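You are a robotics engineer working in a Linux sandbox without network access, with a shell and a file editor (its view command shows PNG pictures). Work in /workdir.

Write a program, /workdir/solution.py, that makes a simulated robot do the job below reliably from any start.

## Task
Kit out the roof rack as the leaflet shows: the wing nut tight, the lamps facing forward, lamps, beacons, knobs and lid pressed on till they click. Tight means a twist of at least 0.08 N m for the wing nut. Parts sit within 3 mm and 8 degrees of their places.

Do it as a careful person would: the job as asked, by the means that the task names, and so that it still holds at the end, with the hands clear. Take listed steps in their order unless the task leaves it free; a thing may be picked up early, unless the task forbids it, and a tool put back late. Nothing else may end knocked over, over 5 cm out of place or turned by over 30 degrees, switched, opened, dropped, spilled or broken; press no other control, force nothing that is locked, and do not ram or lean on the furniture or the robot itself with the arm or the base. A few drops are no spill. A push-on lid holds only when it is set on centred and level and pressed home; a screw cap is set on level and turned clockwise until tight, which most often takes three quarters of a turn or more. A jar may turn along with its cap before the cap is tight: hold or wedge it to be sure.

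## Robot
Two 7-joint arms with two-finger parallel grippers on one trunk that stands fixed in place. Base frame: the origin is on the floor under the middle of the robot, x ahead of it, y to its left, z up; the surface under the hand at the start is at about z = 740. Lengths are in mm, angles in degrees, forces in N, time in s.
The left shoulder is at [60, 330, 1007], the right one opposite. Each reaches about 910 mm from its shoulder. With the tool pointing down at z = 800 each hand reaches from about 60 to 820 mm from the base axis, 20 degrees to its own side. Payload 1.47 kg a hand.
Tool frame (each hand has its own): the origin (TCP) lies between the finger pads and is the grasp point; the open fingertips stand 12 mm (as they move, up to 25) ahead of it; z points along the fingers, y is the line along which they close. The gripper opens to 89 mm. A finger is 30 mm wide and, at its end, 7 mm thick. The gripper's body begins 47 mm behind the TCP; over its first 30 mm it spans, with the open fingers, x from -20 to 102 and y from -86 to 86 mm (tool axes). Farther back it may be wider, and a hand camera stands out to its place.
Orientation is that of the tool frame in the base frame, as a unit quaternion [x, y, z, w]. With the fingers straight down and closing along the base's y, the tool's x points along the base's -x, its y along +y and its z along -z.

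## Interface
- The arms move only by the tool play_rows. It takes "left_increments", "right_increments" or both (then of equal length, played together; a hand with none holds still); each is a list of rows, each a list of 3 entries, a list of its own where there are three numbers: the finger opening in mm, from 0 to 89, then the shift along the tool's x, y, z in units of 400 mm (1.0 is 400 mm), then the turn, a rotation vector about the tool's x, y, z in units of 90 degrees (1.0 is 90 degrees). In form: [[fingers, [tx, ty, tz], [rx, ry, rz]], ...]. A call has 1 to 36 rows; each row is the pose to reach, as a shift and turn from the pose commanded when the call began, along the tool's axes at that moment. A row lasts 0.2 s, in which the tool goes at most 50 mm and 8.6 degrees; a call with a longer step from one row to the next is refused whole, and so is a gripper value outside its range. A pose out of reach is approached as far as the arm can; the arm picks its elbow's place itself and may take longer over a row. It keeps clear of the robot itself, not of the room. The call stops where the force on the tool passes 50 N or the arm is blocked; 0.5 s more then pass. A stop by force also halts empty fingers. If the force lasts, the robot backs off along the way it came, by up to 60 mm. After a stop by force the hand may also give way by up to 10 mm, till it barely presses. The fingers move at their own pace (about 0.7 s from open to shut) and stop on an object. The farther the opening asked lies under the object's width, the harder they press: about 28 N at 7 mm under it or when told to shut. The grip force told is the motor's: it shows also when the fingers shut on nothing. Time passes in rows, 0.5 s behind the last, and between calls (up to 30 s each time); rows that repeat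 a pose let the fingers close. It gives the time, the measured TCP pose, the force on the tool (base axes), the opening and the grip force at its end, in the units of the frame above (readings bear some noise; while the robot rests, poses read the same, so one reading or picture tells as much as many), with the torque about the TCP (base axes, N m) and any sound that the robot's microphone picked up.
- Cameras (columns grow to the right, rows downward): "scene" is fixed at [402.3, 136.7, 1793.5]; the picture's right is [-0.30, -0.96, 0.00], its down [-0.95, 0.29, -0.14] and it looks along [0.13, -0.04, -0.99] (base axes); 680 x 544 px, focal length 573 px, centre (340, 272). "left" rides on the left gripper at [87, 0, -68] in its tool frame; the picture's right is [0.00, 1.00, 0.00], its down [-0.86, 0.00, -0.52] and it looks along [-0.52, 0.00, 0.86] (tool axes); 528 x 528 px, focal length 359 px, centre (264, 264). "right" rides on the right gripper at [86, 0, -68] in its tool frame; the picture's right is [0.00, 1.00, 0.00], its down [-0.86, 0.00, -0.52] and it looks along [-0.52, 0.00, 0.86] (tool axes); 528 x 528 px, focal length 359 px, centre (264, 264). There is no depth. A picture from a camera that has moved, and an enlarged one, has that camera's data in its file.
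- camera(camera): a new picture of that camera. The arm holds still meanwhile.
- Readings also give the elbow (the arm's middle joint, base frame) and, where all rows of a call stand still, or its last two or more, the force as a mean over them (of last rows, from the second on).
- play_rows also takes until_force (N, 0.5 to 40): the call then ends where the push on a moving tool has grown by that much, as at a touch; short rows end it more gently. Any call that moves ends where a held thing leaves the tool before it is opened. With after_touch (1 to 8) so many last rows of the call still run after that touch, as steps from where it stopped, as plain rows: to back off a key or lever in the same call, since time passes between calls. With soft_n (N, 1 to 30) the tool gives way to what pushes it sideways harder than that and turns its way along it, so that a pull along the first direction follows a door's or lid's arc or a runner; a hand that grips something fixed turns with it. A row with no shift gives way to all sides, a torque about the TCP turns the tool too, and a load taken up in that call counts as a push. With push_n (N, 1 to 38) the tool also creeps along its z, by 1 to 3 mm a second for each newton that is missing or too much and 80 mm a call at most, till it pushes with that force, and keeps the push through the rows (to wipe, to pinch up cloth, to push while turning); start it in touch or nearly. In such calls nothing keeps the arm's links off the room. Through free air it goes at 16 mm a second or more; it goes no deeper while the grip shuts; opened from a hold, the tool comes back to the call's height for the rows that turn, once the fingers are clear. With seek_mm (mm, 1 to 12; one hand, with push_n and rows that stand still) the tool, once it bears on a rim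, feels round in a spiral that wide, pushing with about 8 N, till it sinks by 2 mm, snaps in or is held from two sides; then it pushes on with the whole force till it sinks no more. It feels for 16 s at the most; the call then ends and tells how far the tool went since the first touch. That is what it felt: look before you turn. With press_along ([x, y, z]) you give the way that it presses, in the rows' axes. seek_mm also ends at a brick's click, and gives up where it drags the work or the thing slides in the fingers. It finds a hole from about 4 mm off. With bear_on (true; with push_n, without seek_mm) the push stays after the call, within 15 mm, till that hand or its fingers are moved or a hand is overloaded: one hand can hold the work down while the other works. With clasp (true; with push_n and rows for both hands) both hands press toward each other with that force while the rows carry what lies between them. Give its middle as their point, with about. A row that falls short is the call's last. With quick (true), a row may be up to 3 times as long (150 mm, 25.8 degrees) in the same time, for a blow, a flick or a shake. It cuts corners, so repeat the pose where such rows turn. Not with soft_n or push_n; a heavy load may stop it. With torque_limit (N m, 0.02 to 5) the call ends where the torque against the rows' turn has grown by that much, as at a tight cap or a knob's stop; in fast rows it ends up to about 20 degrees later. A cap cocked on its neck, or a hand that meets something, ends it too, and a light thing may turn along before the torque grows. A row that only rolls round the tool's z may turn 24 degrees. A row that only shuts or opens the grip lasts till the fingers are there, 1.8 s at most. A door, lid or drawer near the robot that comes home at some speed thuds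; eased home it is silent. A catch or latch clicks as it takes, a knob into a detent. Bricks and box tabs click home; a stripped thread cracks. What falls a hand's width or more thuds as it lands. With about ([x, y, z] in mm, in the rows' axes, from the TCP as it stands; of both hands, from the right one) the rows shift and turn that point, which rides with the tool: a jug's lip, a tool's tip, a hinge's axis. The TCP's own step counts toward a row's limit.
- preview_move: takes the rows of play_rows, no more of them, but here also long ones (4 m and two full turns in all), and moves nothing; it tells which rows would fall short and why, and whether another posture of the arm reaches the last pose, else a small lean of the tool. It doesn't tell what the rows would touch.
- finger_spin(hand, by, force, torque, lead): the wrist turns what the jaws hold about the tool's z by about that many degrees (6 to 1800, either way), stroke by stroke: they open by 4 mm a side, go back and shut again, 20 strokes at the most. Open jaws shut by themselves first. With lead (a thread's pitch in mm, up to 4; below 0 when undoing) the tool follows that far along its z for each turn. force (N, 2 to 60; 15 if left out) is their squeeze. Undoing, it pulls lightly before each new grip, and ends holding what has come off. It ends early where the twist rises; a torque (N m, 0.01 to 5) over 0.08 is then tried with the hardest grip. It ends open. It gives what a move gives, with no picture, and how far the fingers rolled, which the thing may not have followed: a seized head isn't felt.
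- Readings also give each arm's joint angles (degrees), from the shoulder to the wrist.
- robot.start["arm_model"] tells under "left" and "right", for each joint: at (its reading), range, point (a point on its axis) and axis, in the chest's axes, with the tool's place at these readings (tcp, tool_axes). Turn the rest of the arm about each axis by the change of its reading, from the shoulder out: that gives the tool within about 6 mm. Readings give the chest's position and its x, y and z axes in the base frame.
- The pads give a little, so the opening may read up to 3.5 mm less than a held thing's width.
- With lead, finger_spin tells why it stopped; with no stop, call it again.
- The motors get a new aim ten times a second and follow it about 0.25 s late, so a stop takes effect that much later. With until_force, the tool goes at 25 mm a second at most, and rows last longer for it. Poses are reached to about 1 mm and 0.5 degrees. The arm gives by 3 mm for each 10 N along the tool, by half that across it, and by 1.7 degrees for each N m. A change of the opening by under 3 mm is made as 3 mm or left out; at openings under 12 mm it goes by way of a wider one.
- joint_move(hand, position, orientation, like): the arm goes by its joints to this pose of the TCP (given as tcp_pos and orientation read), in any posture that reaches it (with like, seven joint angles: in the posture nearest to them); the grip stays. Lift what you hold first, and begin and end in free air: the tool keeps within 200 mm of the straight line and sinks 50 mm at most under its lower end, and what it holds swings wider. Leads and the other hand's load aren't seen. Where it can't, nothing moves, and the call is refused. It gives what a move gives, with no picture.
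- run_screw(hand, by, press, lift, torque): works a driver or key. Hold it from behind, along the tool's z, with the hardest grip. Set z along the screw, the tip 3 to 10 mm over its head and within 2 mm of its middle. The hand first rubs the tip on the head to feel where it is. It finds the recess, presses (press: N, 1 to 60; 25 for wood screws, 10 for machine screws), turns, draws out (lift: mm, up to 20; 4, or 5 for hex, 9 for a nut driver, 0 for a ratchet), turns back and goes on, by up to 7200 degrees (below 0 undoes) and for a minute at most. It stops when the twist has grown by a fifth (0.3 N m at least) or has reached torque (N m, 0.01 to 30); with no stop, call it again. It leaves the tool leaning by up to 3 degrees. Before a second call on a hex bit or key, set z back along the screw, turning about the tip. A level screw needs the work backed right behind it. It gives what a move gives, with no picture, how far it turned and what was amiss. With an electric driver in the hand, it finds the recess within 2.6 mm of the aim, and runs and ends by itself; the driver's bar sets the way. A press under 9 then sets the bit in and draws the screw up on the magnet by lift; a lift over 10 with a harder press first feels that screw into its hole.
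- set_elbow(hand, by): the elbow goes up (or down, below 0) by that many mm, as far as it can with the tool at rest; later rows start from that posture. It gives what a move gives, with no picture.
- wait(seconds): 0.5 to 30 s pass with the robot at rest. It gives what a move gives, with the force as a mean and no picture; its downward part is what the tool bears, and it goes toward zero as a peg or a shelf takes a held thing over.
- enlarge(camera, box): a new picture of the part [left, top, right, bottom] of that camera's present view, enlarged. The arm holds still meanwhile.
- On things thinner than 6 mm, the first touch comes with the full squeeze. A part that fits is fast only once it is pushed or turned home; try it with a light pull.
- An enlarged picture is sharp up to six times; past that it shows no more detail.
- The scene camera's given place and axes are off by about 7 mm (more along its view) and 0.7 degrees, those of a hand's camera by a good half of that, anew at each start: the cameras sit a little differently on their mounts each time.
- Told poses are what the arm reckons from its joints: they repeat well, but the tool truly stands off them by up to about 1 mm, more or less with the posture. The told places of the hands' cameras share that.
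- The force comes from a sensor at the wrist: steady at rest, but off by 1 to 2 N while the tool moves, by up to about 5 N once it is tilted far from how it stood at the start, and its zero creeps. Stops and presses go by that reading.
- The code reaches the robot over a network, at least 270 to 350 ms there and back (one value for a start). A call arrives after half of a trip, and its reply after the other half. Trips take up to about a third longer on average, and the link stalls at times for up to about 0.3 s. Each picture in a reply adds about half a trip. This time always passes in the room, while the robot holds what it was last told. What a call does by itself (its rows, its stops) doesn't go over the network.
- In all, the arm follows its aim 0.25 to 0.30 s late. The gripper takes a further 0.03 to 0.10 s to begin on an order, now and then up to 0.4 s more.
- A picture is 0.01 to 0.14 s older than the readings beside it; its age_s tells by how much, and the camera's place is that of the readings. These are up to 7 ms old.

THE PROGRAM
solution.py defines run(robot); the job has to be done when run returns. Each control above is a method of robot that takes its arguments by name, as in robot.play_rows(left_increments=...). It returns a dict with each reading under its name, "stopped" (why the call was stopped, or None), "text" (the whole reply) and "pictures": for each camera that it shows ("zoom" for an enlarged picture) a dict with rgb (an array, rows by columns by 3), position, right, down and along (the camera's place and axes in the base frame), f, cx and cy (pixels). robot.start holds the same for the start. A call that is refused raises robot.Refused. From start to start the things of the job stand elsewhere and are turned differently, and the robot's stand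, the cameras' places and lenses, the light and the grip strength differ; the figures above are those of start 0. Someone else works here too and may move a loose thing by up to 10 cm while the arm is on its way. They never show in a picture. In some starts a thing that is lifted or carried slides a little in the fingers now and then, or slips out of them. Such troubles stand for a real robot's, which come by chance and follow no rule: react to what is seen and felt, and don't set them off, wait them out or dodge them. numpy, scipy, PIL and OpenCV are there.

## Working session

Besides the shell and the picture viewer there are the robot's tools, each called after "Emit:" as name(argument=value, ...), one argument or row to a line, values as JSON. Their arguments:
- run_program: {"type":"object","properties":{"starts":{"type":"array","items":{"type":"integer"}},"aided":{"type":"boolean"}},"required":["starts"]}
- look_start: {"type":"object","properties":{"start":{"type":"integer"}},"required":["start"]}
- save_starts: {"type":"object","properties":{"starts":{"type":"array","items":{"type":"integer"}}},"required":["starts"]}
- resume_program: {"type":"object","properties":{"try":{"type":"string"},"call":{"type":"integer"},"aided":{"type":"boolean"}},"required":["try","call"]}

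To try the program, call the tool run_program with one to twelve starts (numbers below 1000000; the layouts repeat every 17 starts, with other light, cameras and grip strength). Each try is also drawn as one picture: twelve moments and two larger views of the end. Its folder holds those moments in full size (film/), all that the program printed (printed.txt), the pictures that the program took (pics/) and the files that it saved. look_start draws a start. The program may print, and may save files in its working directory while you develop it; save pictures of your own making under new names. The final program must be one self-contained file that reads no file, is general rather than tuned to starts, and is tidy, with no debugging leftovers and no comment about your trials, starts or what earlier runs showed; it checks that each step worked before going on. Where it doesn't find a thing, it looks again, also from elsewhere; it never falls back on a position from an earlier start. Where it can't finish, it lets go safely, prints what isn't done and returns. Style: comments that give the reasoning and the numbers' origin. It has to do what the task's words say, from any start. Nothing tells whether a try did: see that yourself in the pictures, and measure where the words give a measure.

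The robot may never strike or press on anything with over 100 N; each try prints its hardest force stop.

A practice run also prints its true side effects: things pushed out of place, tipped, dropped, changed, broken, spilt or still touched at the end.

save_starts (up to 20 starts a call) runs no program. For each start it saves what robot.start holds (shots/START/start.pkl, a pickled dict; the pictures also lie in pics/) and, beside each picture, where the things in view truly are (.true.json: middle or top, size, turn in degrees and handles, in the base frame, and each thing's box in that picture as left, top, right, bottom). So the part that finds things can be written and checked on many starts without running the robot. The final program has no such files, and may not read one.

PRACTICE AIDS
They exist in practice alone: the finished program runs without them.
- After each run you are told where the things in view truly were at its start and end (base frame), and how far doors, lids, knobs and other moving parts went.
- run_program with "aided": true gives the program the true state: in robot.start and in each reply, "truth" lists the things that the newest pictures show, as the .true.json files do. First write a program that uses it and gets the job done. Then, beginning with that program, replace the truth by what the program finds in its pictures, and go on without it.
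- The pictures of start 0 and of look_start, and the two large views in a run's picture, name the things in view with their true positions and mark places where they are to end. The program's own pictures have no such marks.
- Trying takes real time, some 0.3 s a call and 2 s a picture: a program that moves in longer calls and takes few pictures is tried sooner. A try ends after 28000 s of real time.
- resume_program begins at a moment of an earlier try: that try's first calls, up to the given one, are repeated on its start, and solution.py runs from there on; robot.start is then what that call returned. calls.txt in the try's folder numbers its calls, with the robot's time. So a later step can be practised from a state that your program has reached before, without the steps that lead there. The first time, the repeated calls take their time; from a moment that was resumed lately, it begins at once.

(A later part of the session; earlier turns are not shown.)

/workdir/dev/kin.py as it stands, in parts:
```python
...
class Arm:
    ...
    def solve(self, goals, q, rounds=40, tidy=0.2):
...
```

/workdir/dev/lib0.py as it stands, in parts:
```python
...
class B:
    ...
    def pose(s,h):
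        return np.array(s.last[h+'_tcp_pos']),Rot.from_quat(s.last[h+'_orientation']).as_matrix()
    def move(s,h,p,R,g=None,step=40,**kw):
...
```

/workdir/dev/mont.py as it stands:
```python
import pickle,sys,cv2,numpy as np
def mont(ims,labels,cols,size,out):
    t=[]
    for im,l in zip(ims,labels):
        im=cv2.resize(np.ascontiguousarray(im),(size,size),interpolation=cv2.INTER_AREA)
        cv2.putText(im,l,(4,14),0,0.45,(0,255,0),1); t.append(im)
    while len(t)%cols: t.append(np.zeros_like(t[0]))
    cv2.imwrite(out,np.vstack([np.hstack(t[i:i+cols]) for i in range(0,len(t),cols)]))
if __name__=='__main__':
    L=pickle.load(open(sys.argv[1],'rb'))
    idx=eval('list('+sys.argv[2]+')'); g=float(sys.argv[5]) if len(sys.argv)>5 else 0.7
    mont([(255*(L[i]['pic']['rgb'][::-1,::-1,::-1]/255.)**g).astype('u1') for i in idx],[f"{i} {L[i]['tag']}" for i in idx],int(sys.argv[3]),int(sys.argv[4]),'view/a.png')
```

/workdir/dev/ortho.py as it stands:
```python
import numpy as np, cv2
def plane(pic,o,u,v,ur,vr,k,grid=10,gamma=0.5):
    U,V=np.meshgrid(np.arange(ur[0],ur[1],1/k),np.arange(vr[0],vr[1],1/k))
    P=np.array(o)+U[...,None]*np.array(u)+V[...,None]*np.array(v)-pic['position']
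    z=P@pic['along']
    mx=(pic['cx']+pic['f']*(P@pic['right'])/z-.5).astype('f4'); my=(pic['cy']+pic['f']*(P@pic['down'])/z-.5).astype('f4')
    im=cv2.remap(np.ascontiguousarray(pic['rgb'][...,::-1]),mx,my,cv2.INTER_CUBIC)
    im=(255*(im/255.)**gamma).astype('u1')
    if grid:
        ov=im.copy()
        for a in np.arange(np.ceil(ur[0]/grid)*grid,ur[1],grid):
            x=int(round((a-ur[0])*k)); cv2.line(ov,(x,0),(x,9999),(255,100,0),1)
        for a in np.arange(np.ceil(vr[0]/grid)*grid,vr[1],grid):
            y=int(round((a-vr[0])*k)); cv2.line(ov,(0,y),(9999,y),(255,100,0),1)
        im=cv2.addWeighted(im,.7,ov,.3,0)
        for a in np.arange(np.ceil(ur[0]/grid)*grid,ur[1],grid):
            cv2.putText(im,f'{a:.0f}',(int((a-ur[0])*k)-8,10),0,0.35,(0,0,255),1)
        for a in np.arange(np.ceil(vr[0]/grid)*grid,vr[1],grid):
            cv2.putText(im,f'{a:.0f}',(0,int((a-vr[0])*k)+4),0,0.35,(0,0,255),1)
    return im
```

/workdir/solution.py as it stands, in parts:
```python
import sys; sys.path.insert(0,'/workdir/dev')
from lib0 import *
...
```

```bash
cd /workdir; python3 - <<'EOF'
import pickle
L=pickle.load(open('runs/007_start0/log.pkl','rb'))
print([(i,l['h'][0],l['tag']) for i,l in enumerate(L)])
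EOF
python3 dev/mont.py runs/007_start0/log.pkl "[1,2,3,20,21,22]" 3 500 0.7
```

```text
[(0, 'l', 'rack 0 60'), (1, 'l', 'z'), (2, 'l', 'z'), (3, 'l', 'z'), (4, 'l', 'rack 0 60'), (5, 'l', 'rack 0 60'), (6, 'l', 'rack 45 60'), (7, 'l', 'rack 90 60'), (8, 'l', 'z'), (9, 'l', 'z'), (10, 'l', 'z'), (11, 'l', 'rack 90 85'), (12, 'l', 'z'), (13, 'l', 'z'), (14, 'l', 'z'), (15, 'l', 'rack 140 70'), (16, 'l', 'rack 180 75'), (17, 'l', 'rack 270 60'), (18, 'l', 'z'), (19, 'l', 'z'), (20, 'l', 'z'), (21, 'l', 'rack 315 45'), (22, 'l', 'own 89'), (23, 'l', 'own 50'), (24, 'l', 'own 20'), (25, 'r', 'rack 0 60'), (26, 'r', 'rack 0 60'), (27, 'r', 'rack 0 60'), (28, 'r', 'rack 45 60'), (29, 'r', 'rack 90 85'), (30, 'r', 'rack 140 70'), (31, 'r', 'rack 180 75'), (32, 'r', 'rack 270 60'), (33, 'r', 'rack 315 45'), (34, 'r', 'own 89'), (35, 'r', 'own 50'), (36, 'r', 'own 20')]
```

View /workdir/view/a.png

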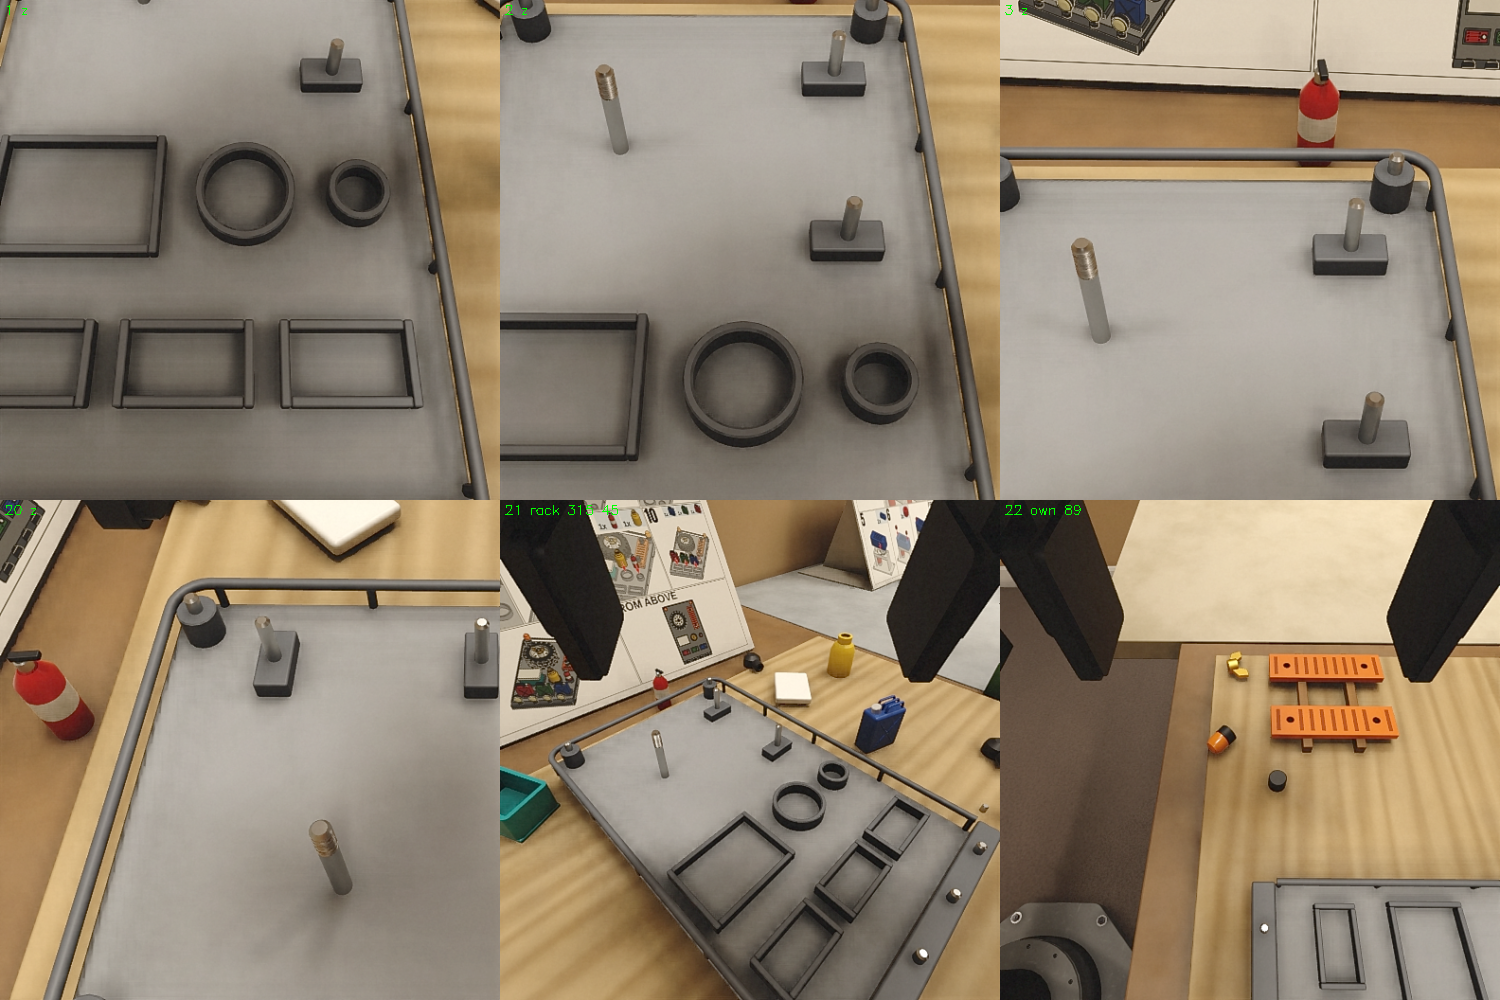

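```bash
cd /workdir; python3 - <<'EOF'
import sys; sys.path.insert(0,'dev')
from ortho import *; import pickle
L=pickle.load(open('runs/007_start0/log.pkl','rb'))
# find the height at which views agree best
for z in range(755,785,2):
    a=[cv2.cvtColor(plane(L[i]['pic'],[0,0,z],[0,-1,0],[-1,0,0],(-120,20),(-660,-500),2,0),cv2.COLOR_BGR2GRAY).astype('f4') for i in (0,11,16,17)]
    a=[x-cv2.GaussianBlur(x,(0,0),8) for x in a]
    print(z,[round(np.corrcoef(a[i].ravel(),a[j].ravel())[0,1],2) for i,j in((0,1),(0,2),(1,3))],end='; ')
o=[plane(L[i]['pic'],[0,0,771],[0,-1,0],[-1,0,0],(-150,50),(-780,-470),3.6,10,0.7) for i in (11,0)]
cv2.imwrite('view/a.png',np.hstack(o)); print(L[11]['pic']['position'],L[0]['pic']['position'])
EOF
```

```text
755 [np.float64(-0.08), np.float64(-0.07), np.float64(-0.04)]; 757 [np.float64(-0.1), np.float64(-0.06), np.float64(-0.04)]; 759 [np.float64(-0.1), np.float64(-0.05), np.float64(-0.03)]; 761 [np.float64(-0.11), np.float64(-0.04), np.float64(-0.02)]; 763 [np.float64(-0.05), np.float64(-0.07), np.float64(-0.0)]; 765 [np.float64(0.21), np.float64(-0.07), np.float64(0.03)]; 767 [np.float64(0.3), np.float64(-0.07), np.float64(0.05)]; 769 [np.float64(0.19), np.float64(0.24), np.float64(0.13)]; 771 [np.float64(0.06), np.float64(0.27), np.float64(0.15)]; 773 [np.float64(0.06), np.float64(0.23), np.float64(0.1)]; 775 [np.float64(0.0), np.float64(0.02), np.float64(0.07)]; 777 [np.float64(-0.08), np.float64(-0.03), np.float64(0.15)]; 779 [np.float64(-0.06), np.float64(-0.08), np.float64(0.16)]; 781 [np.float64(-0.06), np.float64(-0.06), np.float64(0.18)]; 783 [np.float64(-0.05), np.float64(-0.05), np.float64(0.27)]; [ 630.7   26.9 1029.8] [500.8  49.5 995. ]
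```

View /workdir/view/a.png

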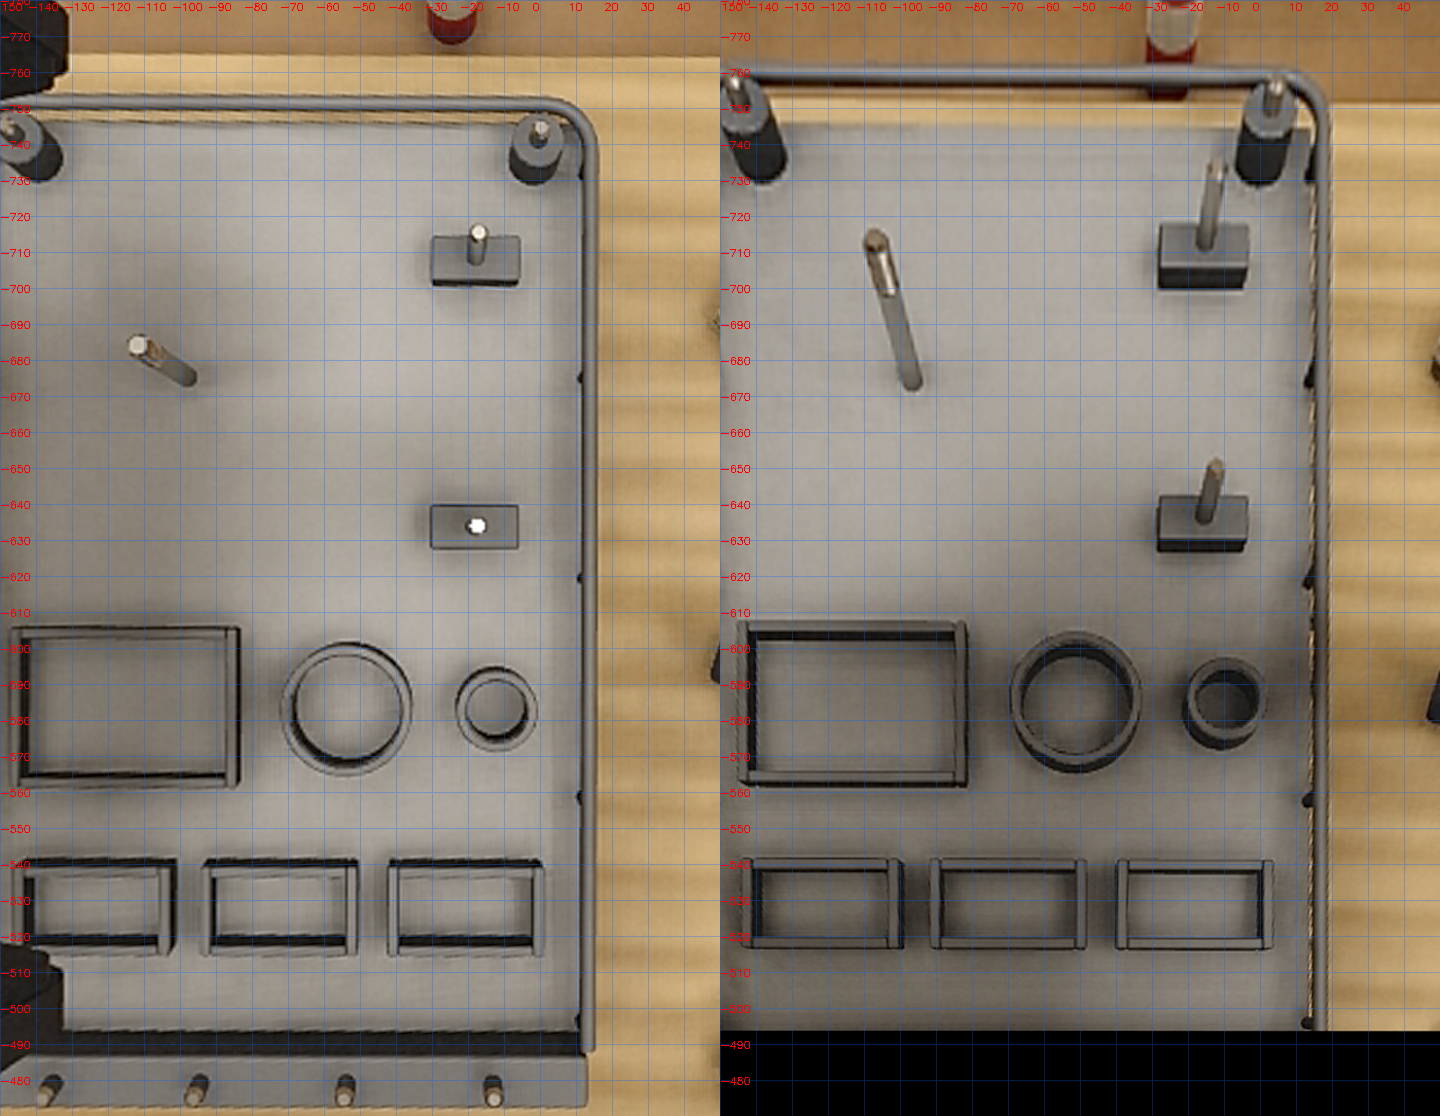

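```bash
cd /workdir; mkdir -p src; cat > src/a_geometry.py <<'EOF'
import itertools

import cv2
import numpy as np
from scipy import ndimage
from scipy.spatial import ConvexHull
from scipy.spatial.transform import Rotation

# ---------------------------------------------------------------------------------------------
# Poses: 4 x 4 matrices, lengths in mm, angles in degrees unless said otherwise.
# ---------------------------------------------------------------------------------------------

X, Y, Z = np.eye(3)


def unit(v):
    return v / np.linalg.norm(v, axis=-1, keepdims=True)


def pose(R=np.eye(3), p=(0, 0, 0)):
    T = np.eye(4)
    T[:3, :3], T[:3, 3] = R, p
    return T


def shift(x, y=None, z=None):
    return pose(p=x if y is None else (x, y, z))


def turn(axis, degrees):
    return pose(Rotation.from_rotvec(unit(np.asarray(axis, float)) * degrees, degrees=True).as_matrix())


def nudge(step):
    """The pose of a small step: a shift in mm, then a rotation vector in degrees."""
    return pose(Rotation.from_rotvec(step[3:], degrees=True).as_matrix(), step[:3])


def inverse(T):
    return pose(T[:3, :3].T, -T[:3, :3].T @ T[:3, 3])


def moved(T, points):
    return points @ T[:3, :3].T + T[:3, 3]


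def rotation_vector(T):
    return Rotation.from_matrix(T[..., :3, :3]).as_rotvec(degrees=True)


def angle_between(a, b):
    return np.degrees(np.arccos(np.clip(np.sum(unit(a) * unit(b), -1), -1, 1)))


def swing(a, b):
    """The shortest turn that takes direction a to direction b."""
    axis = np.cross(a, b)
    if np.linalg.norm(axis) < 1e-9:
        axis = np.cross(a, X if abs(unit(a)[0]) < 0.9 else Y)
    return turn(axis, angle_between(a, b))


def about(point, T):
    return shift(point) @ T @ shift(-np.asarray(point))


# ---------------------------------------------------------------------------------------------
# Shapes: unions of convex pieces, each given by its corners.
# ---------------------------------------------------------------------------------------------

def box(xs, ys, zs):
    return np.array(list(itertools.product(xs, ys, zs)), float)


def circle(radius, z, at=(0, 0), n=32):
    a = np.arange(n) * 2 * np.pi / n
    return np.stack([at[0] + radius * np.cos(a), at[1] + radius * np.sin(a), np.full(n, z)], 1)


def lathe(profile, at=(0, 0), n=32):
    """A round piece from its (radius, height) profile."""
    return np.vstack([circle(r, z, at, n) for r, z in profile])


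def rounded(length, width, radius, z, at=(0, 0)):
    """The outline of a rectangle with round corners."""
    a = np.radians([q * 90 + s for q in range(4) for s in (0, 22.5, 45, 67.5, 90)])
    sx, sy = np.repeat([1, -1, -1, 1], 5), np.repeat([1, 1, -1, -1], 5)
    return np.stack([at[0] + sx * (length / 2 - radius) + radius * np.cos(a),
                     at[1] + sy * (width / 2 - radius) + radius * np.sin(a), np.full(20, z)], 1)


class Shape:
    """Convex pieces, plus closed level outlines on their faces (holes, hollows, colour borders).

    All edges are cut into samples. A sample shows in a picture where one of its two faces
    looks toward the camera and the other away, or where both show and meet at a sharp angle.
    """

    def __init__(self, pieces, outlines=(), spacing=1.5):
        self.pieces = pieces
        self.corners = np.vstack(pieces)
        self.planes = []
        ends, faces, first = [], [], 0
        for piece in pieces:
            hull = ConvexHull(piece)
            self.planes.append(hull.equations[np.unique(hull.equations.round(4), axis=0, return_index=True)[1]])
            normals = hull.equations[:, :3]
            for f, k in zip(*np.nonzero(hull.neighbors > np.arange(len(normals))[:, None])):
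                g = hull.neighbors[f, k]
                if normals[f] @ normals[g] < 0.9999:
                    ends.append(np.delete(hull.simplices[f], k) + first)
                    faces.append([normals[f], normals[g]])
            first += len(piece)
        solid = len(ends)
        for line, normal in outlines:
            for k in range(len(line)):
                ends.append([first + k, first + (k + 1) % len(line)])
                faces.append([normal, normal])
            first += len(line)
        nodes = np.vstack([self.corners] + [line for line, _ in outlines])
        ends, faces = np.array(ends), np.array(faces, float)
        span = nodes[ends[:, 1]] - nodes[ends[:, 0]]
        length = np.linalg.norm(span, axis=1)
        count = np.ceil(length / spacing).astype(int)
        edge = np.repeat(np.arange(len(ends)), count)
        share = np.concatenate([(np.arange(n) + 0.5) / n for n in count])
        points = nodes[ends[edge, 0]] + share[:, None] * span[edge]
        sharp = (np.sum(faces[:, 0] * faces[:, 1], 1) < np.cos(np.radians(28))) | (np.arange(len(ends)) >= solid)
        # An edge that lies inside another piece, or flush with it, does not show.
        keep = (self.depth(points + 0.05 * unit(faces[edge].sum(1))) > 0) | (edge >= solid)
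        edge = edge[keep]
        self.points, self.faces, self.sharp = points[keep], faces[edge], sharp[edge]
        self.along, self.weight = unit(span[edge]), (length / count / spacing)[edge]
        self.ends, self.share = ends[edge], share[keep]
        self.middle = (self.corners.min(0) + self.corners.max(0)) / 2
        self.radius = np.linalg.norm(self.corners - self.middle, axis=1).max()

    def depth(self, points):
        """Roughly how far the points lie outside the shape; below zero inside."""
        return np.min([(points @ e[:, :3].T + e[:, 3]).max(1) for e in self.planes], 0)

    def hides(self, points, eye, margin=-0.08):
        """Which points the shape, grown by the margin, hides from the eye."""
        hidden = np.zeros(len(points), bool)
        rays = eye - points
        for e in self.planes:
            rate = rays @ e[:, :3].T
            rate[np.abs(rate) < 1e-9] = 1e-9
            cross = (margin - points @ e[:, :3].T - e[:, 3]) / rate
            enter = np.where(rate < 0, cross, 0).max(1).clip(0)
            hidden |= enter < np.where(rate > 0, cross, 1).min(1).clip(None, 1)
        return hidden

    def showing(self, eye):
        """The samples that show from the eye, and which of them lie on a piece's outline."""
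        facing = np.einsum('nij,nj->ni', self.faces, unit(eye - self.points))
        rim = facing[:, 0] * facing[:, 1] < 0
        index = np.nonzero(rim | (self.sharp & (facing.min(1) > 0.15)))[0]
        index = index[~self.hides(self.points[index], eye)]
        return index, rim[index]
EOF
cat > dev/fitdev.py <<'EOF'
import sys; sys.path[:0]=['/workdir/src','/workdir/dev']
from a_geometry import *
import pickle
def told(pic):
    R=Rotation.from_matrix(np.array([pic['right'],pic['down'],pic['along']]).T).as_matrix()
    return pose(R,pic['position'])
def tool(read,h): return pose(Rotation.from_quat(read[h+'_orientation']).as_matrix(),read[h+'_tcp_pos'])
def project(pic,P):
    return np.stack([pic['cx']+pic['f']*P[:,0]/P[:,2],pic['cy']+pic['f']*P[:,1]/P[:,2]],1)
def edges(img,uv,normal,reach,K=3):
    n=int(np.ceil(reach))+2
    step=max(0.5,n/24); s=np.arange(-np.ceil(n/step),np.ceil(n/step)+1)*step
    tang=normal[:,::-1]*[1,-1]
    prof=0
    for t in (-1.5,-.5,.5,1.5):
        g=(uv[:,None]+s[None,:,None]*normal[:,None]+t*max(1,step)*tang[:,None]-0.5).astype('f4')
        prof=prof+cv2.remap(img,g[...,0],g[...,1],cv2.INTER_LINEAR,borderMode=cv2.BORDER_REPLICATE)/4
    d=np.linalg.norm(ndimage.gaussian_filter1d(prof,1.3,axis=1,order=1,mode='nearest'),axis=2)
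    lum=ndimage.uniform_filter1d(prof.mean(2),9,axis=1,mode='nearest')
    a,b,c=d[:,:-2],d[:,1:-1],d[:,2:]
    score=np.where((b>a)&(b>=c),b/(lum[:,1:-1]+20),0)
    at=s[1:-1]+step*0.5*(a-c)/np.minimum(a-2*b+c,-1e-6)
    o=np.argsort(-score,1)[:,:K]
    return np.take_along_axis(at,o,1),np.take_along_axis(score,o,1)
def measure(shape,pic,T,reach_mm,occl=None):
    """T: shape -> camera"""
    eye=inverse(T)[:3,3]
    idx,rim=shape.showing(eye)
    P=moved(T,shape.points[idx]); uv=project(pic,P)
    t=project(pic,moved(T,shape.points[idx]+0.1*shape.along[idx]))-uv
    H,W=pic['rgb'].shape[:2]
    k=pic['f']/np.median(P[:,2]) if len(P) else 1
    ok=(uv.min(1)>3)&(uv[:,0]<W-3)&(uv[:,1]<H-3)&(P[:,2]>10)&(np.linalg.norm(t,axis=1)>0.03*k)
    if occl is not None: ok&=~occl(P)
    idx,uv,nrm=idx[ok],uv[ok],unit(t[ok])[:,::-1]*[1,-1]
    if len(idx)==0: return None
    if 'img' not in pic: pic['img']=cv2.GaussianBlur(pic['rgb'].astype('f4'),(0,0),0.6)
    at,score=edges(pic['img'],uv,nrm,reach_mm*k)
    return dict(idx=idx,uv=uv,nrm=nrm,at=at,score=score,k=k,w=shape.weight[idx])
def choose(m,off,sig_mm):
    """off: present offset of each sample along its normal (px)"""
    r=(m['at']-off[:,None]); s=max(sig_mm*m['k'],0.7)
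    w=np.sqrt(np.minimum(m['score'],0.25))*(m['score']>0.012)*np.exp(-0.5*(r/s)**2)
    j=w.argmax(1); i=np.arange(len(j))
    return m['at'][i,j],w[i,j]*m['w']
def overlay(shape,pic,T,zoom=1,gamma=0.6,box=None):
    im=(255*(pic['rgb'][...,::-1]/255.)**gamma).astype('u1')
    im=cv2.resize(im,None,fx=zoom,fy=zoom,interpolation=cv2.INTER_CUBIC)
    idx,rim=shape.showing(inverse(T)[:3,3])
    uv=project(pic,moved(T,shape.points[idx]))*zoom-0.5
    for (u,v),r in zip(uv,rim):
        if abs(u)<5000 and abs(v)<5000: cv2.circle(im,(int(u*16),int(v*16)),12,(0,255,0) if r else (255,0,255),-1,cv2.LINE_AA,4)
    return im
def finger_occ(gap,mount):
    tip=-29.9+np.sqrt(55**2-(gap/2-9)**2)
    sh=Shape([box((-18,18),(s*(gap/2-1),s*(gap/2+14)),(-70,tip+1.5)) for s in(1,-1)],spacing=50)
    return lambda P: sh.hides(moved(mount,P),mount[:3,3],0)
EOF
python3 - <<'EOF'
import sys; sys.path.insert(0,'/workdir/dev')
from fitdev import *
np.set_printoptions(precision=3,suppress=True,linewidth=150)
for run in('007_start0','007_start17'):
  L=pickle.load(open(f'/workdir/runs/{run}/log.pkl','rb'))
  for h in('left','right'):
    M=[inverse(tool(l['read'],h))@told(l['pic']) for l in L if l['h']==h and l['tag']!='z']
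    v=np.array([np.r_[m[:3,3],Rotation.from_matrix(m[:3,:3]).as_euler('xzy',degrees=True)] for m in M])
    print(h,v.mean(0),v.std(0),[l['pic']['f'] for l in L if l['h']==h][0])
print(np.mean(M,0))
for s in range(17):
    d=pickle.load(open(f'/workdir/shots/{s}/start.pkl','rb'))
    print(s,[( (inverse(tool(d,h))@told(d['pictures'][h]))[:3,3].round(1).tolist(),d['pictures'][h]['f']) for h in('left','right')],d['chest position'])
EOF
```

```text
left [ 86.37   -0.274 -68.23    4.622  89.921  19.592] [  0.486   0.426   0.366  98.07    0.032 100.162] 358.6
right [ 86.468   0.05  -67.575  28.249  89.863 -29.365] [  0.385   0.58    0.209  99.111   0.121 107.495] 358.6
left [ 86.768   0.109 -68.529 104.461  89.867 -80.237] [  0.482   0.679   0.278  77.197   0.067 123.038] 358.6
right [ 86.244  -0.011 -67.417  29.676  89.915 -30.788] [  0.386   0.455   0.393 115.36    0.051 124.279] 358.6
[[ -0.001  -0.856  -0.517  86.244]
 [  1.     -0.001   0.     -0.011]
 [ -0.     -0.517   0.856 -67.417]
 [  0.      0.      0.      1.   ]]
0 [([86.0, 0.2, -68.4], 358.6), ([86.4, 0.4, -67.4], 358.6)] [0.0, 0.0, 1007.1]
1 [([87.4, -0.3, -68.4], 358.6), ([86.4, -0.6, -67.3], 358.6)] [-0.3, 0.0, 1006.9]
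2 [([86.6, -0.9, -68.6], 358.6), ([86.2, -0.4, -67.5], 358.6)] [0.0, 0.0, 1007.0]
3 [([86.1, 0.4, -68.3], 358.6), ([86.5, 0.2, -67.1], 358.6)] [0.1, -0.1, 1007.2]
4 [([86.2, -0.5, -68.5], 358.6), ([86.0, 0.2, -67.7], 358.6)] [0.0, -0.0, 1007.0]
5 [([87.0, 0.7, -68.8], 358.6), ([86.9, -0.3, -67.4], 358.6)] [0.0, 0.0, 1007.0]
6 [([87.4, -0.1, -68.4], 358.6), ([87.1, -0.7, -67.8], 358.6)] [-0.1, 0.1, 1007.1]
7 [([85.8, -0.3, -68.6], 358.6), ([86.3, 0.5, -67.5], 358.6)] [0.2, 0.1, 1006.9]
8 [([86.2, 0.9, -68.9], 358.6), ([87.0, 0.6, -67.7], 358.6)] [-0.1, -0.1, 1006.7]
9 [([85.7, -0.7, -68.6], 358.6), ([86.2, 0.0, -67.3], 358.6)] [-0.1, -0.1, 1007.0]
10 [([86.1, 0.3, -68.9], 358.6), ([86.9, 0.9, -67.3], 358.6)] [0.0, 0.1, 1007.2]
11 [([86.5, -0.6, -68.4], 358.6), ([86.6, 0.1, -67.6], 358.6)] [0.1, -0.0, 1006.9]
12 [([85.9, 0.8, -68.4], 358.6), ([86.9, 0.2, -67.6], 358.6)] [-0.0, -0.2, 1006.7]
13 [([86.2, -0.8, -68.4], 358.6), ([85.9, -0.1, -67.6], 358.6)] [-0.0, -0.1, 1006.9]
14 [([85.6, -0.4, -68.5], 358.6), ([86.4, 0.4, -67.4], 358.6)] [0.1, 0.0, 1007.0]
15 [([87.3, -0.8, -68.6], 358.6), ([86.2, -0.2, -67.4], 358.6)] [0.1, -0.0, 1007.0]
16 [([86.1, 0.5, -68.3], 358.6), ([86.8, 0.4, -67.3], 358.6)] [0.0, -0.0, 1007.0]
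```

```bash
cd /workdir; cat > dev/rackfit.py <<'EOF'
from fitdev import *
import json,os
np.set_printoptions(precision=2,suppress=True,linewidth=170)
P0=dict(su=60,sv=27,sr=2.8,sh=40,lu1=19,lu2=91,lv=-52.5,bl=12,bw=24,bh=7,pr=2.4,ph=27,
 bu=121,bv=69,br=7,bph=13,bpr=2,bpt=19,cu=-31,cv=44,cl=38,cw=56,ct=3,chh=6,gu=-31,gv=-16.5,gr=14.5,gh=8,ev=-58,er=8,eh=8,rt=3,
 ju=-86,jv=50,jl=18,jw=36,jt=3,jh=5,f0=-135,f1=-121,fw=82,fh=15,fp=-128,fv=40,fpr=2,fpt=21,ru=135,rv=84,rh=13,rr=2)
def frame(u,v,l,w,t,h):
    return [box((u-l/2-t,u+l/2+t),(v+s*w/2,v+s*(w/2+t)),(0,h)) for s in(1,-1)]+[box((u+s*l/2,u+s*(l/2+t)),(v-w/2,v+w/2),(0,h)) for s in(1,-1)]
def pin(u,v,r,z0,z1,c=0.7): return lathe([(r,z0),(r,z1-c),(r-c,z1)],(u,v),16)
def build(p):
    globals().update(p)
    pc=[pin(su,sv,sr,0,sh)]; ol=[]
    for u in(lu1,lu2): pc+=[box((u-bl/2,u+bl/2),(lv-bw/2,lv+bw/2),(0,bh)),pin(u,lv,pr,bh,ph)]
    for s in(1,-1): pc+=[lathe([(br,0),(br,bph)],(bu,s*bv)),pin(bu,s*bv,bpr,bph,bpt)]
    pc+=frame(cu,cv,cl,cw,ct,chh)
    for v,r,h in((gv,gr,gh),(ev,er,eh)):
        pc+=[lathe([(r+rt,0),(r+rt,h)],(gu,v))]; ol+=[(circle(r,h,(gu,v)),Z)]
    for k in(-1,0,1): pc+=frame(ju,k*jv,jl,jw,jt,jh)
    pc+=[box((f0,f1),(-fw,fw),(0,fh))]+[pin(fp,k*fv,fpr,fh,fpt) for k in(-1.5,-.5,.5,1.5)]
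    c=circle(rr,0,n=12)
    for s in(1,-1): pc+=[np.vstack([np.c_[np.full(12,u),s*rv+c[:,0],rh+c[:,1]] for u in(-120,124)])]
    pc+=[np.vstack([np.c_[ru+c[:,0],np.full(12,v),rh+c[:,1]] for v in(-72,72)])]
    return pc,ol
def nodes(b): return np.vstack(b[0]+[l for l,_ in b[1]])
def fit_dims(build,p,views,free,sched,poses,spacing=1.5,prior=3.0,show=True):
    """views: dict(pic,occ,g (pose group), C (group->camera)); poses: list of shape->group"""
    for reach,sig,dims in sched:
        b=build(p); S=Shape(*b,spacing=spacing); n0=nodes(b)
        names=free if dims else []
        D=[]
        for k in names:
            d=(nodes(build({**p,k:p[k]+0.05}))-n0)/0.05
            D.append(d[S.ends[:,0]]*(1-S.share[:,None])+d[S.ends[:,1]]*S.share[:,None])
        D=np.array(D).reshape(len(names),len(S.points),3)
        ms=[measure(S,v['pic'],v['C']@poses[v['g']],reach,v.get('occ')) for v in views]
        N=len(names)+6*len(poses); x=np.zeros(N); Js=[]
        for v,m in zip(views,ms):
            if m is None: Js.append(None); continue
            T=v['C']@poses[v['g']]; P=S.points[m['idx']]; J=np.zeros((len(P),N))
            f=lambda Q: ((project(v['pic'],moved(T,Q))-m['uv'])*m['nrm']).sum(1)
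            for i in range(len(names)): J[:,i]=f(P+0.05*D[i][m['idx']])/0.05
            for i in range(6): J[:,len(names)+6*v['g']+i]=f(moved(nudge(np.eye(6)[i]*0.02),P))/0.02
            Js.append(J)
        for s in np.geomspace(reach/1.5,sig,6):
            A=np.eye(N)*1e-3; A[:len(names),:len(names)]+=np.eye(len(names))*prior; B=np.zeros(N); st=[]
            for J,m in zip(Js,ms):
                if m is None: st.append(0); continue
                at,w=choose(m,J@x,s); st.append(w.sum()/m['w'].sum()); w=w/max(m['k'],1)
                A+=J.T@(J*w[:,None]); B+=J.T@(w*at)
            x=np.linalg.solve(A,B)
        p={**p,**{k:round(float(p[k]+x[i]),3) for i,k in enumerate(names)}}
        poses=[T@nudge(x[len(names)+6*g:][:6]) for g,T in enumerate(poses)]
        if show: print(reach,sig,'support',np.mean(st).round(3),np.min(st).round(3))
    return p,poses,S
NOM=pose(np.array([[0,-.8558,-.5174],[1,0,0],[0,-.5174,.8558]]),(86.5,0,-68))
if __name__=='__main__':
    views=[];poses=[];info=[]
    for run in('007_start0','007_start17'):
        L=pickle.load(open(f'/workdir/runs/{run}/log.pkl','rb'))
        for l in L:
            if l['tag'].startswith('own'): continue
            if l['tag']!='z': poses.append(shift(615,70,768)); info.append((run,l['h'],l['tag'],told(l['pic']),tool(l['read'],l['h']),l['read'][l['h']+'_joint angles']))
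            views.append(dict(pic=l['pic'],g=len(poses)-1,C=inverse(told(l['pic'])),occ=finger_occ(84,NOM)))
    p=json.load(open('rack.json')) if os.path.exists('rack.json') else P0
    if os.path.exists('rackposes.pkl'):
        poses=pickle.load(open('rackposes.pkl','rb'))[0]; sched=[(1.5,.4,1),(1,.3,1),(1,.25,1),(1,.25,1)]
    else: sched=[(8,2,0),(6,1.5,0),(4,1,0),(3,1,1),(3,.8,1),(2,.6,1),(2,.5,1),(1.5,.4,1)]
    p,poses,S=fit_dims(build,p,views,[k for k in p if k not in('ju','jv')],sched,poses)
    print({k:round(v,2) for k,v in p.items()})
    json.dump(p,open('rack.json','w')); pickle.dump((poses,info),open('rackposes.pkl','wb'))
    ims=[overlay(S,views[i]['pic'],views[i]['C']@poses[views[i]['g']],1.4) for i in(1,3,8,21)]
    cv2.imwrite('/workdir/view/a.png',np.vstack([np.hstack(ims[:2]),np.hstack(ims[2:])]))
EOF
cd dev; time python3 rackfit.py
```

```text
8 2 support 0.373 0.26
6 1.5 support 0.347 0.23
4 1 support 0.295 0.184
3 1 support 0.322 0.213
3 0.8 support 0.306 0.198
2 0.6 support 0.281 0.186
2 0.5 support 0.262 0.167
1.5 0.4 support 0.256 0.145
{'su': 59.45, 'sv': 27.27, 'sr': 2.88, 'sh': 41.16, 'lu1': 18.22, 'lu2': 91.06, 'lv': -52.45, 'bl': 11.67, 'bw': 23.9, 'bh': 7.0, 'pr': 2.39, 'ph': 27.55, 'bu': 121.43, 'bv': 69.11, 'br': 7.0, 'bph': 0.03, 'bpr': 2.82, 'bpt': 14.05, 'cu': -31.3, 'cv': 42.66, 'cl': 38.3, 'cw': 55.4, 'ct': 2.38, 'chh': -0.04, 'gu': -31.72, 'gv': -17.8, 'gr': 16.17, 'gh': 6.49, 'ev': -58.05, 'er': 9.42, 'eh': 7.02, 'rt': 0.35, 'ju': -86, 'jv': 50, 'jl': 18.44, 'jw': 36.27, 'jt': 2.75, 'jh': 0.35, 'f0': -134.82, 'f1': -121.56, 'fw': 82.11, 'fh': 13.3, 'fp': -127.96, 'fv': 38.15, 'fpr': 2.2, 'fpt': 20.75, 'ru': 132.08, 'rv': 82.99, 'rh': 8.86, 'rr': 1.17}
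real	0m51.380s
user	1m36.126s
sys	0m1.122s
```

View /workdir/view/a.png

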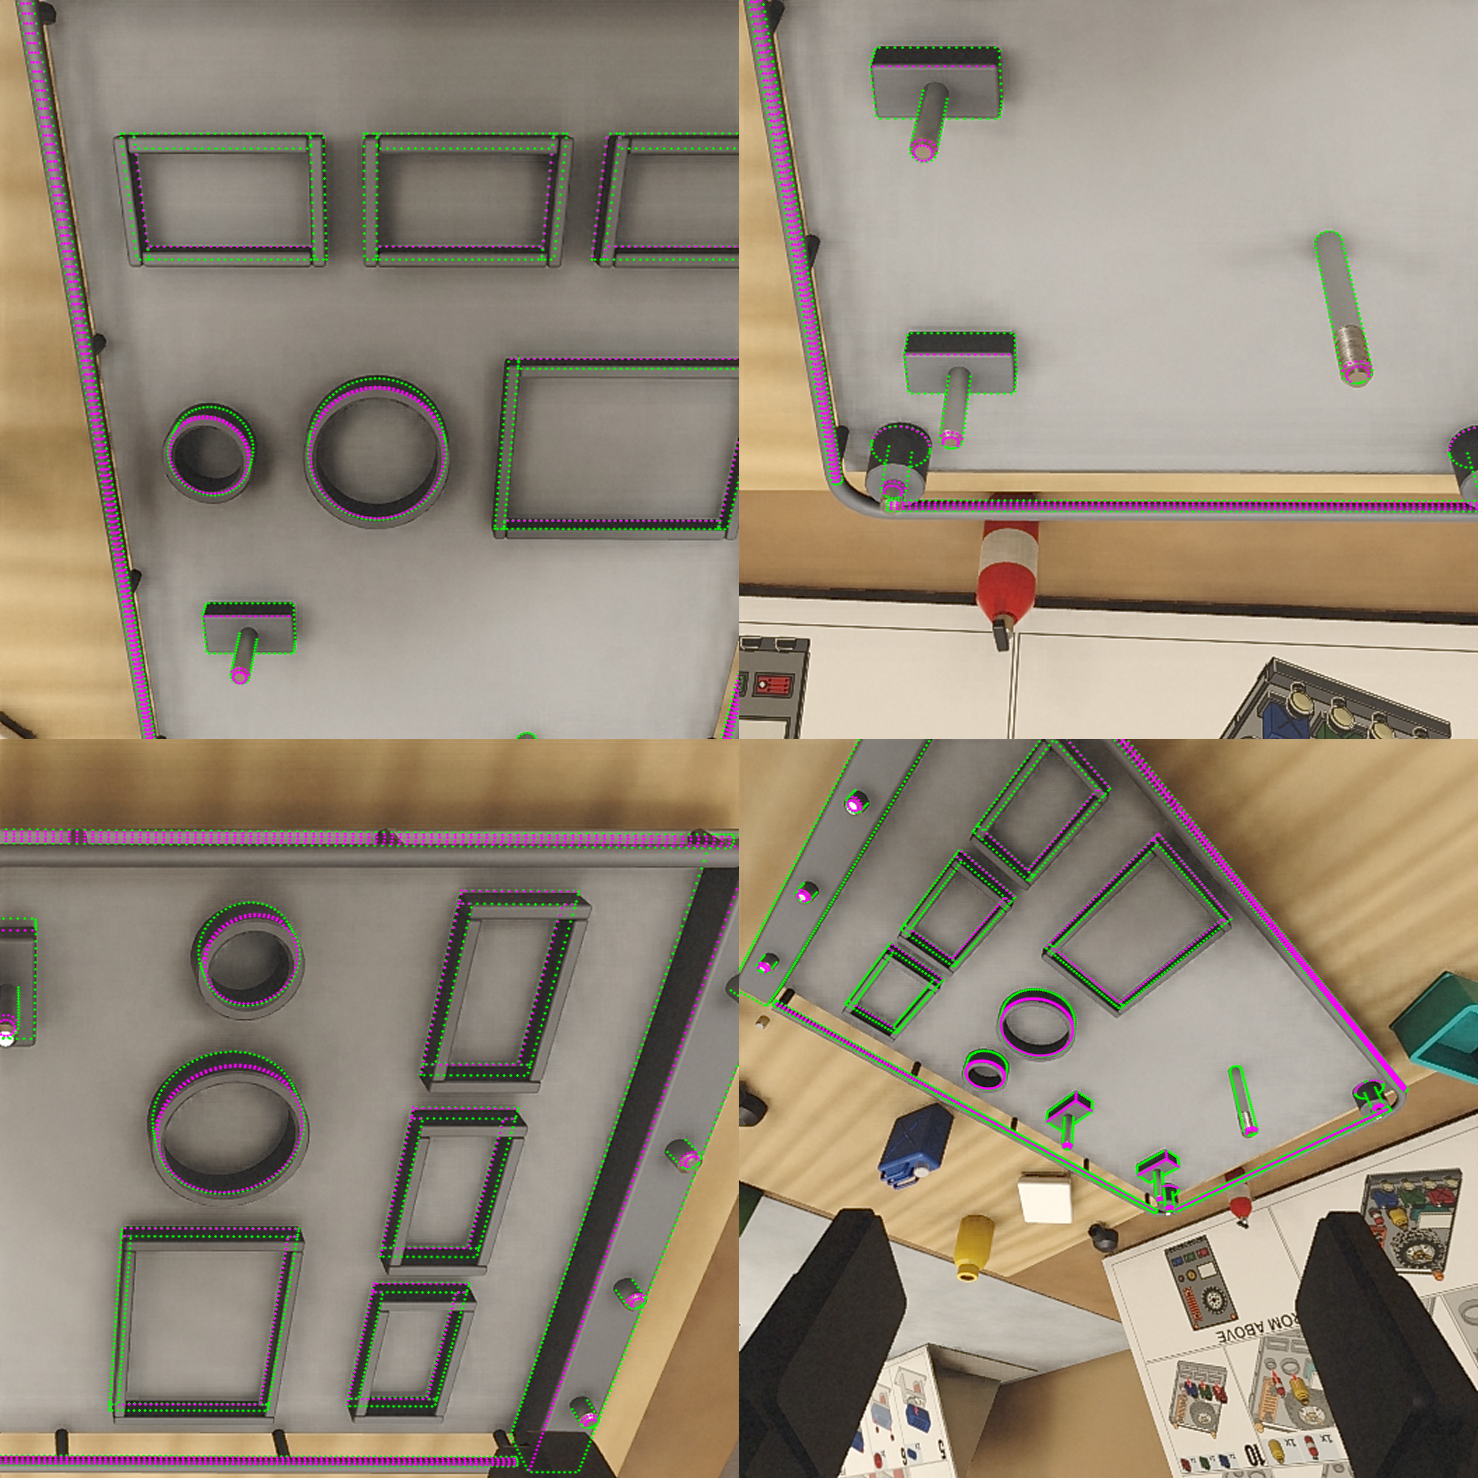

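```bash
cd /workdir/dev; export OMP_NUM_THREADS=1 OPENBLAS_NUM_THREADS=1; python3 - <<'EOF'
import json
p=json.load(open('rack.json'))
p.update(bph=14,bpr=2.2,bpt=20,chh=6,ct=3,gr=14.2,er=8.2,gh=9.5,eh=9.5,rt=2.8,jh=6,jt=3,rh=13,rr=2,ru=134,rv=83)
json.dump(p,open('rack.json','w'))
s=open('fitdev.py').read()
s=s.replace("np.sqrt(np.minimum(m['score'],0.25))","np.minimum(m['score'],0.05)/0.05").replace("m['score']>0.012","m['score']>0.008")
open('fitdev.py','w').write(s)
s=open('rackfit.py').read()
s=s.replace("c=circle(rr,0,n=12)","c=circle(rr,0,n=16)").replace("np.full(12,","np.full(16,").replace("[(1.5,.4,1),(1,.3,1),(1,.25,1),(1,.25,1)]","[(1,.4,1),(1,.3,1),(.8,.25,1),(.8,.25,1),(.6,.2,1)]")
open('rackfit.py','w').write(s)
EOF
time python3 rackfit.py
```

```text
1 0.4 support 0.694 0.346
1 0.3 support 0.691 0.284
0.8 0.25 support 0.703 0.251
0.8 0.25 support 0.724 0.246
0.6 0.2 support 0.713 0.23
{'su': 57.95, 'sv': 26.98, 'sr': 2.87, 'sh': 40.78, 'lu1': 16.97, 'lu2': 88.98, 'lv': -52.0, 'bl': 11.78, 'bw': 23.77, 'bh': 6.91, 'pr': 2.44, 'ph': 27.07, 'bu': 118.08, 'bv': 68.06, 'br': 6.82, 'bph': 12.69, 'bpr': 2.27, 'bpt': 19.14, 'cu': -32.04, 'cv': 42.01, 'cl': 37.05, 'cw': 55.23, 'ct': 2.88, 'chh': 6.25, 'gu': -32.0, 'gv': -18.01, 'gr': 15.15, 'gh': 8.87, 'ev': -58.01, 'er': 8.45, 'eh': 9.07, 'rt': 2.4, 'ju': -86, 'jv': 50, 'jl': 18.16, 'jw': 36.28, 'jt': 2.86, 'jh': 7.13, 'f0': -134.77, 'f1': -121.25, 'fw': 81.69, 'fh': 12.78, 'fp': -128.03, 'fv': 38.0, 'fpr': 2.44, 'fpt': 20.03, 'ru': 131.13, 'rv': 81.95, 'rh': 11.47, 'rr': 2.19}
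real	0m24.971s
user	0m24.251s
sys	0m0.705s
```

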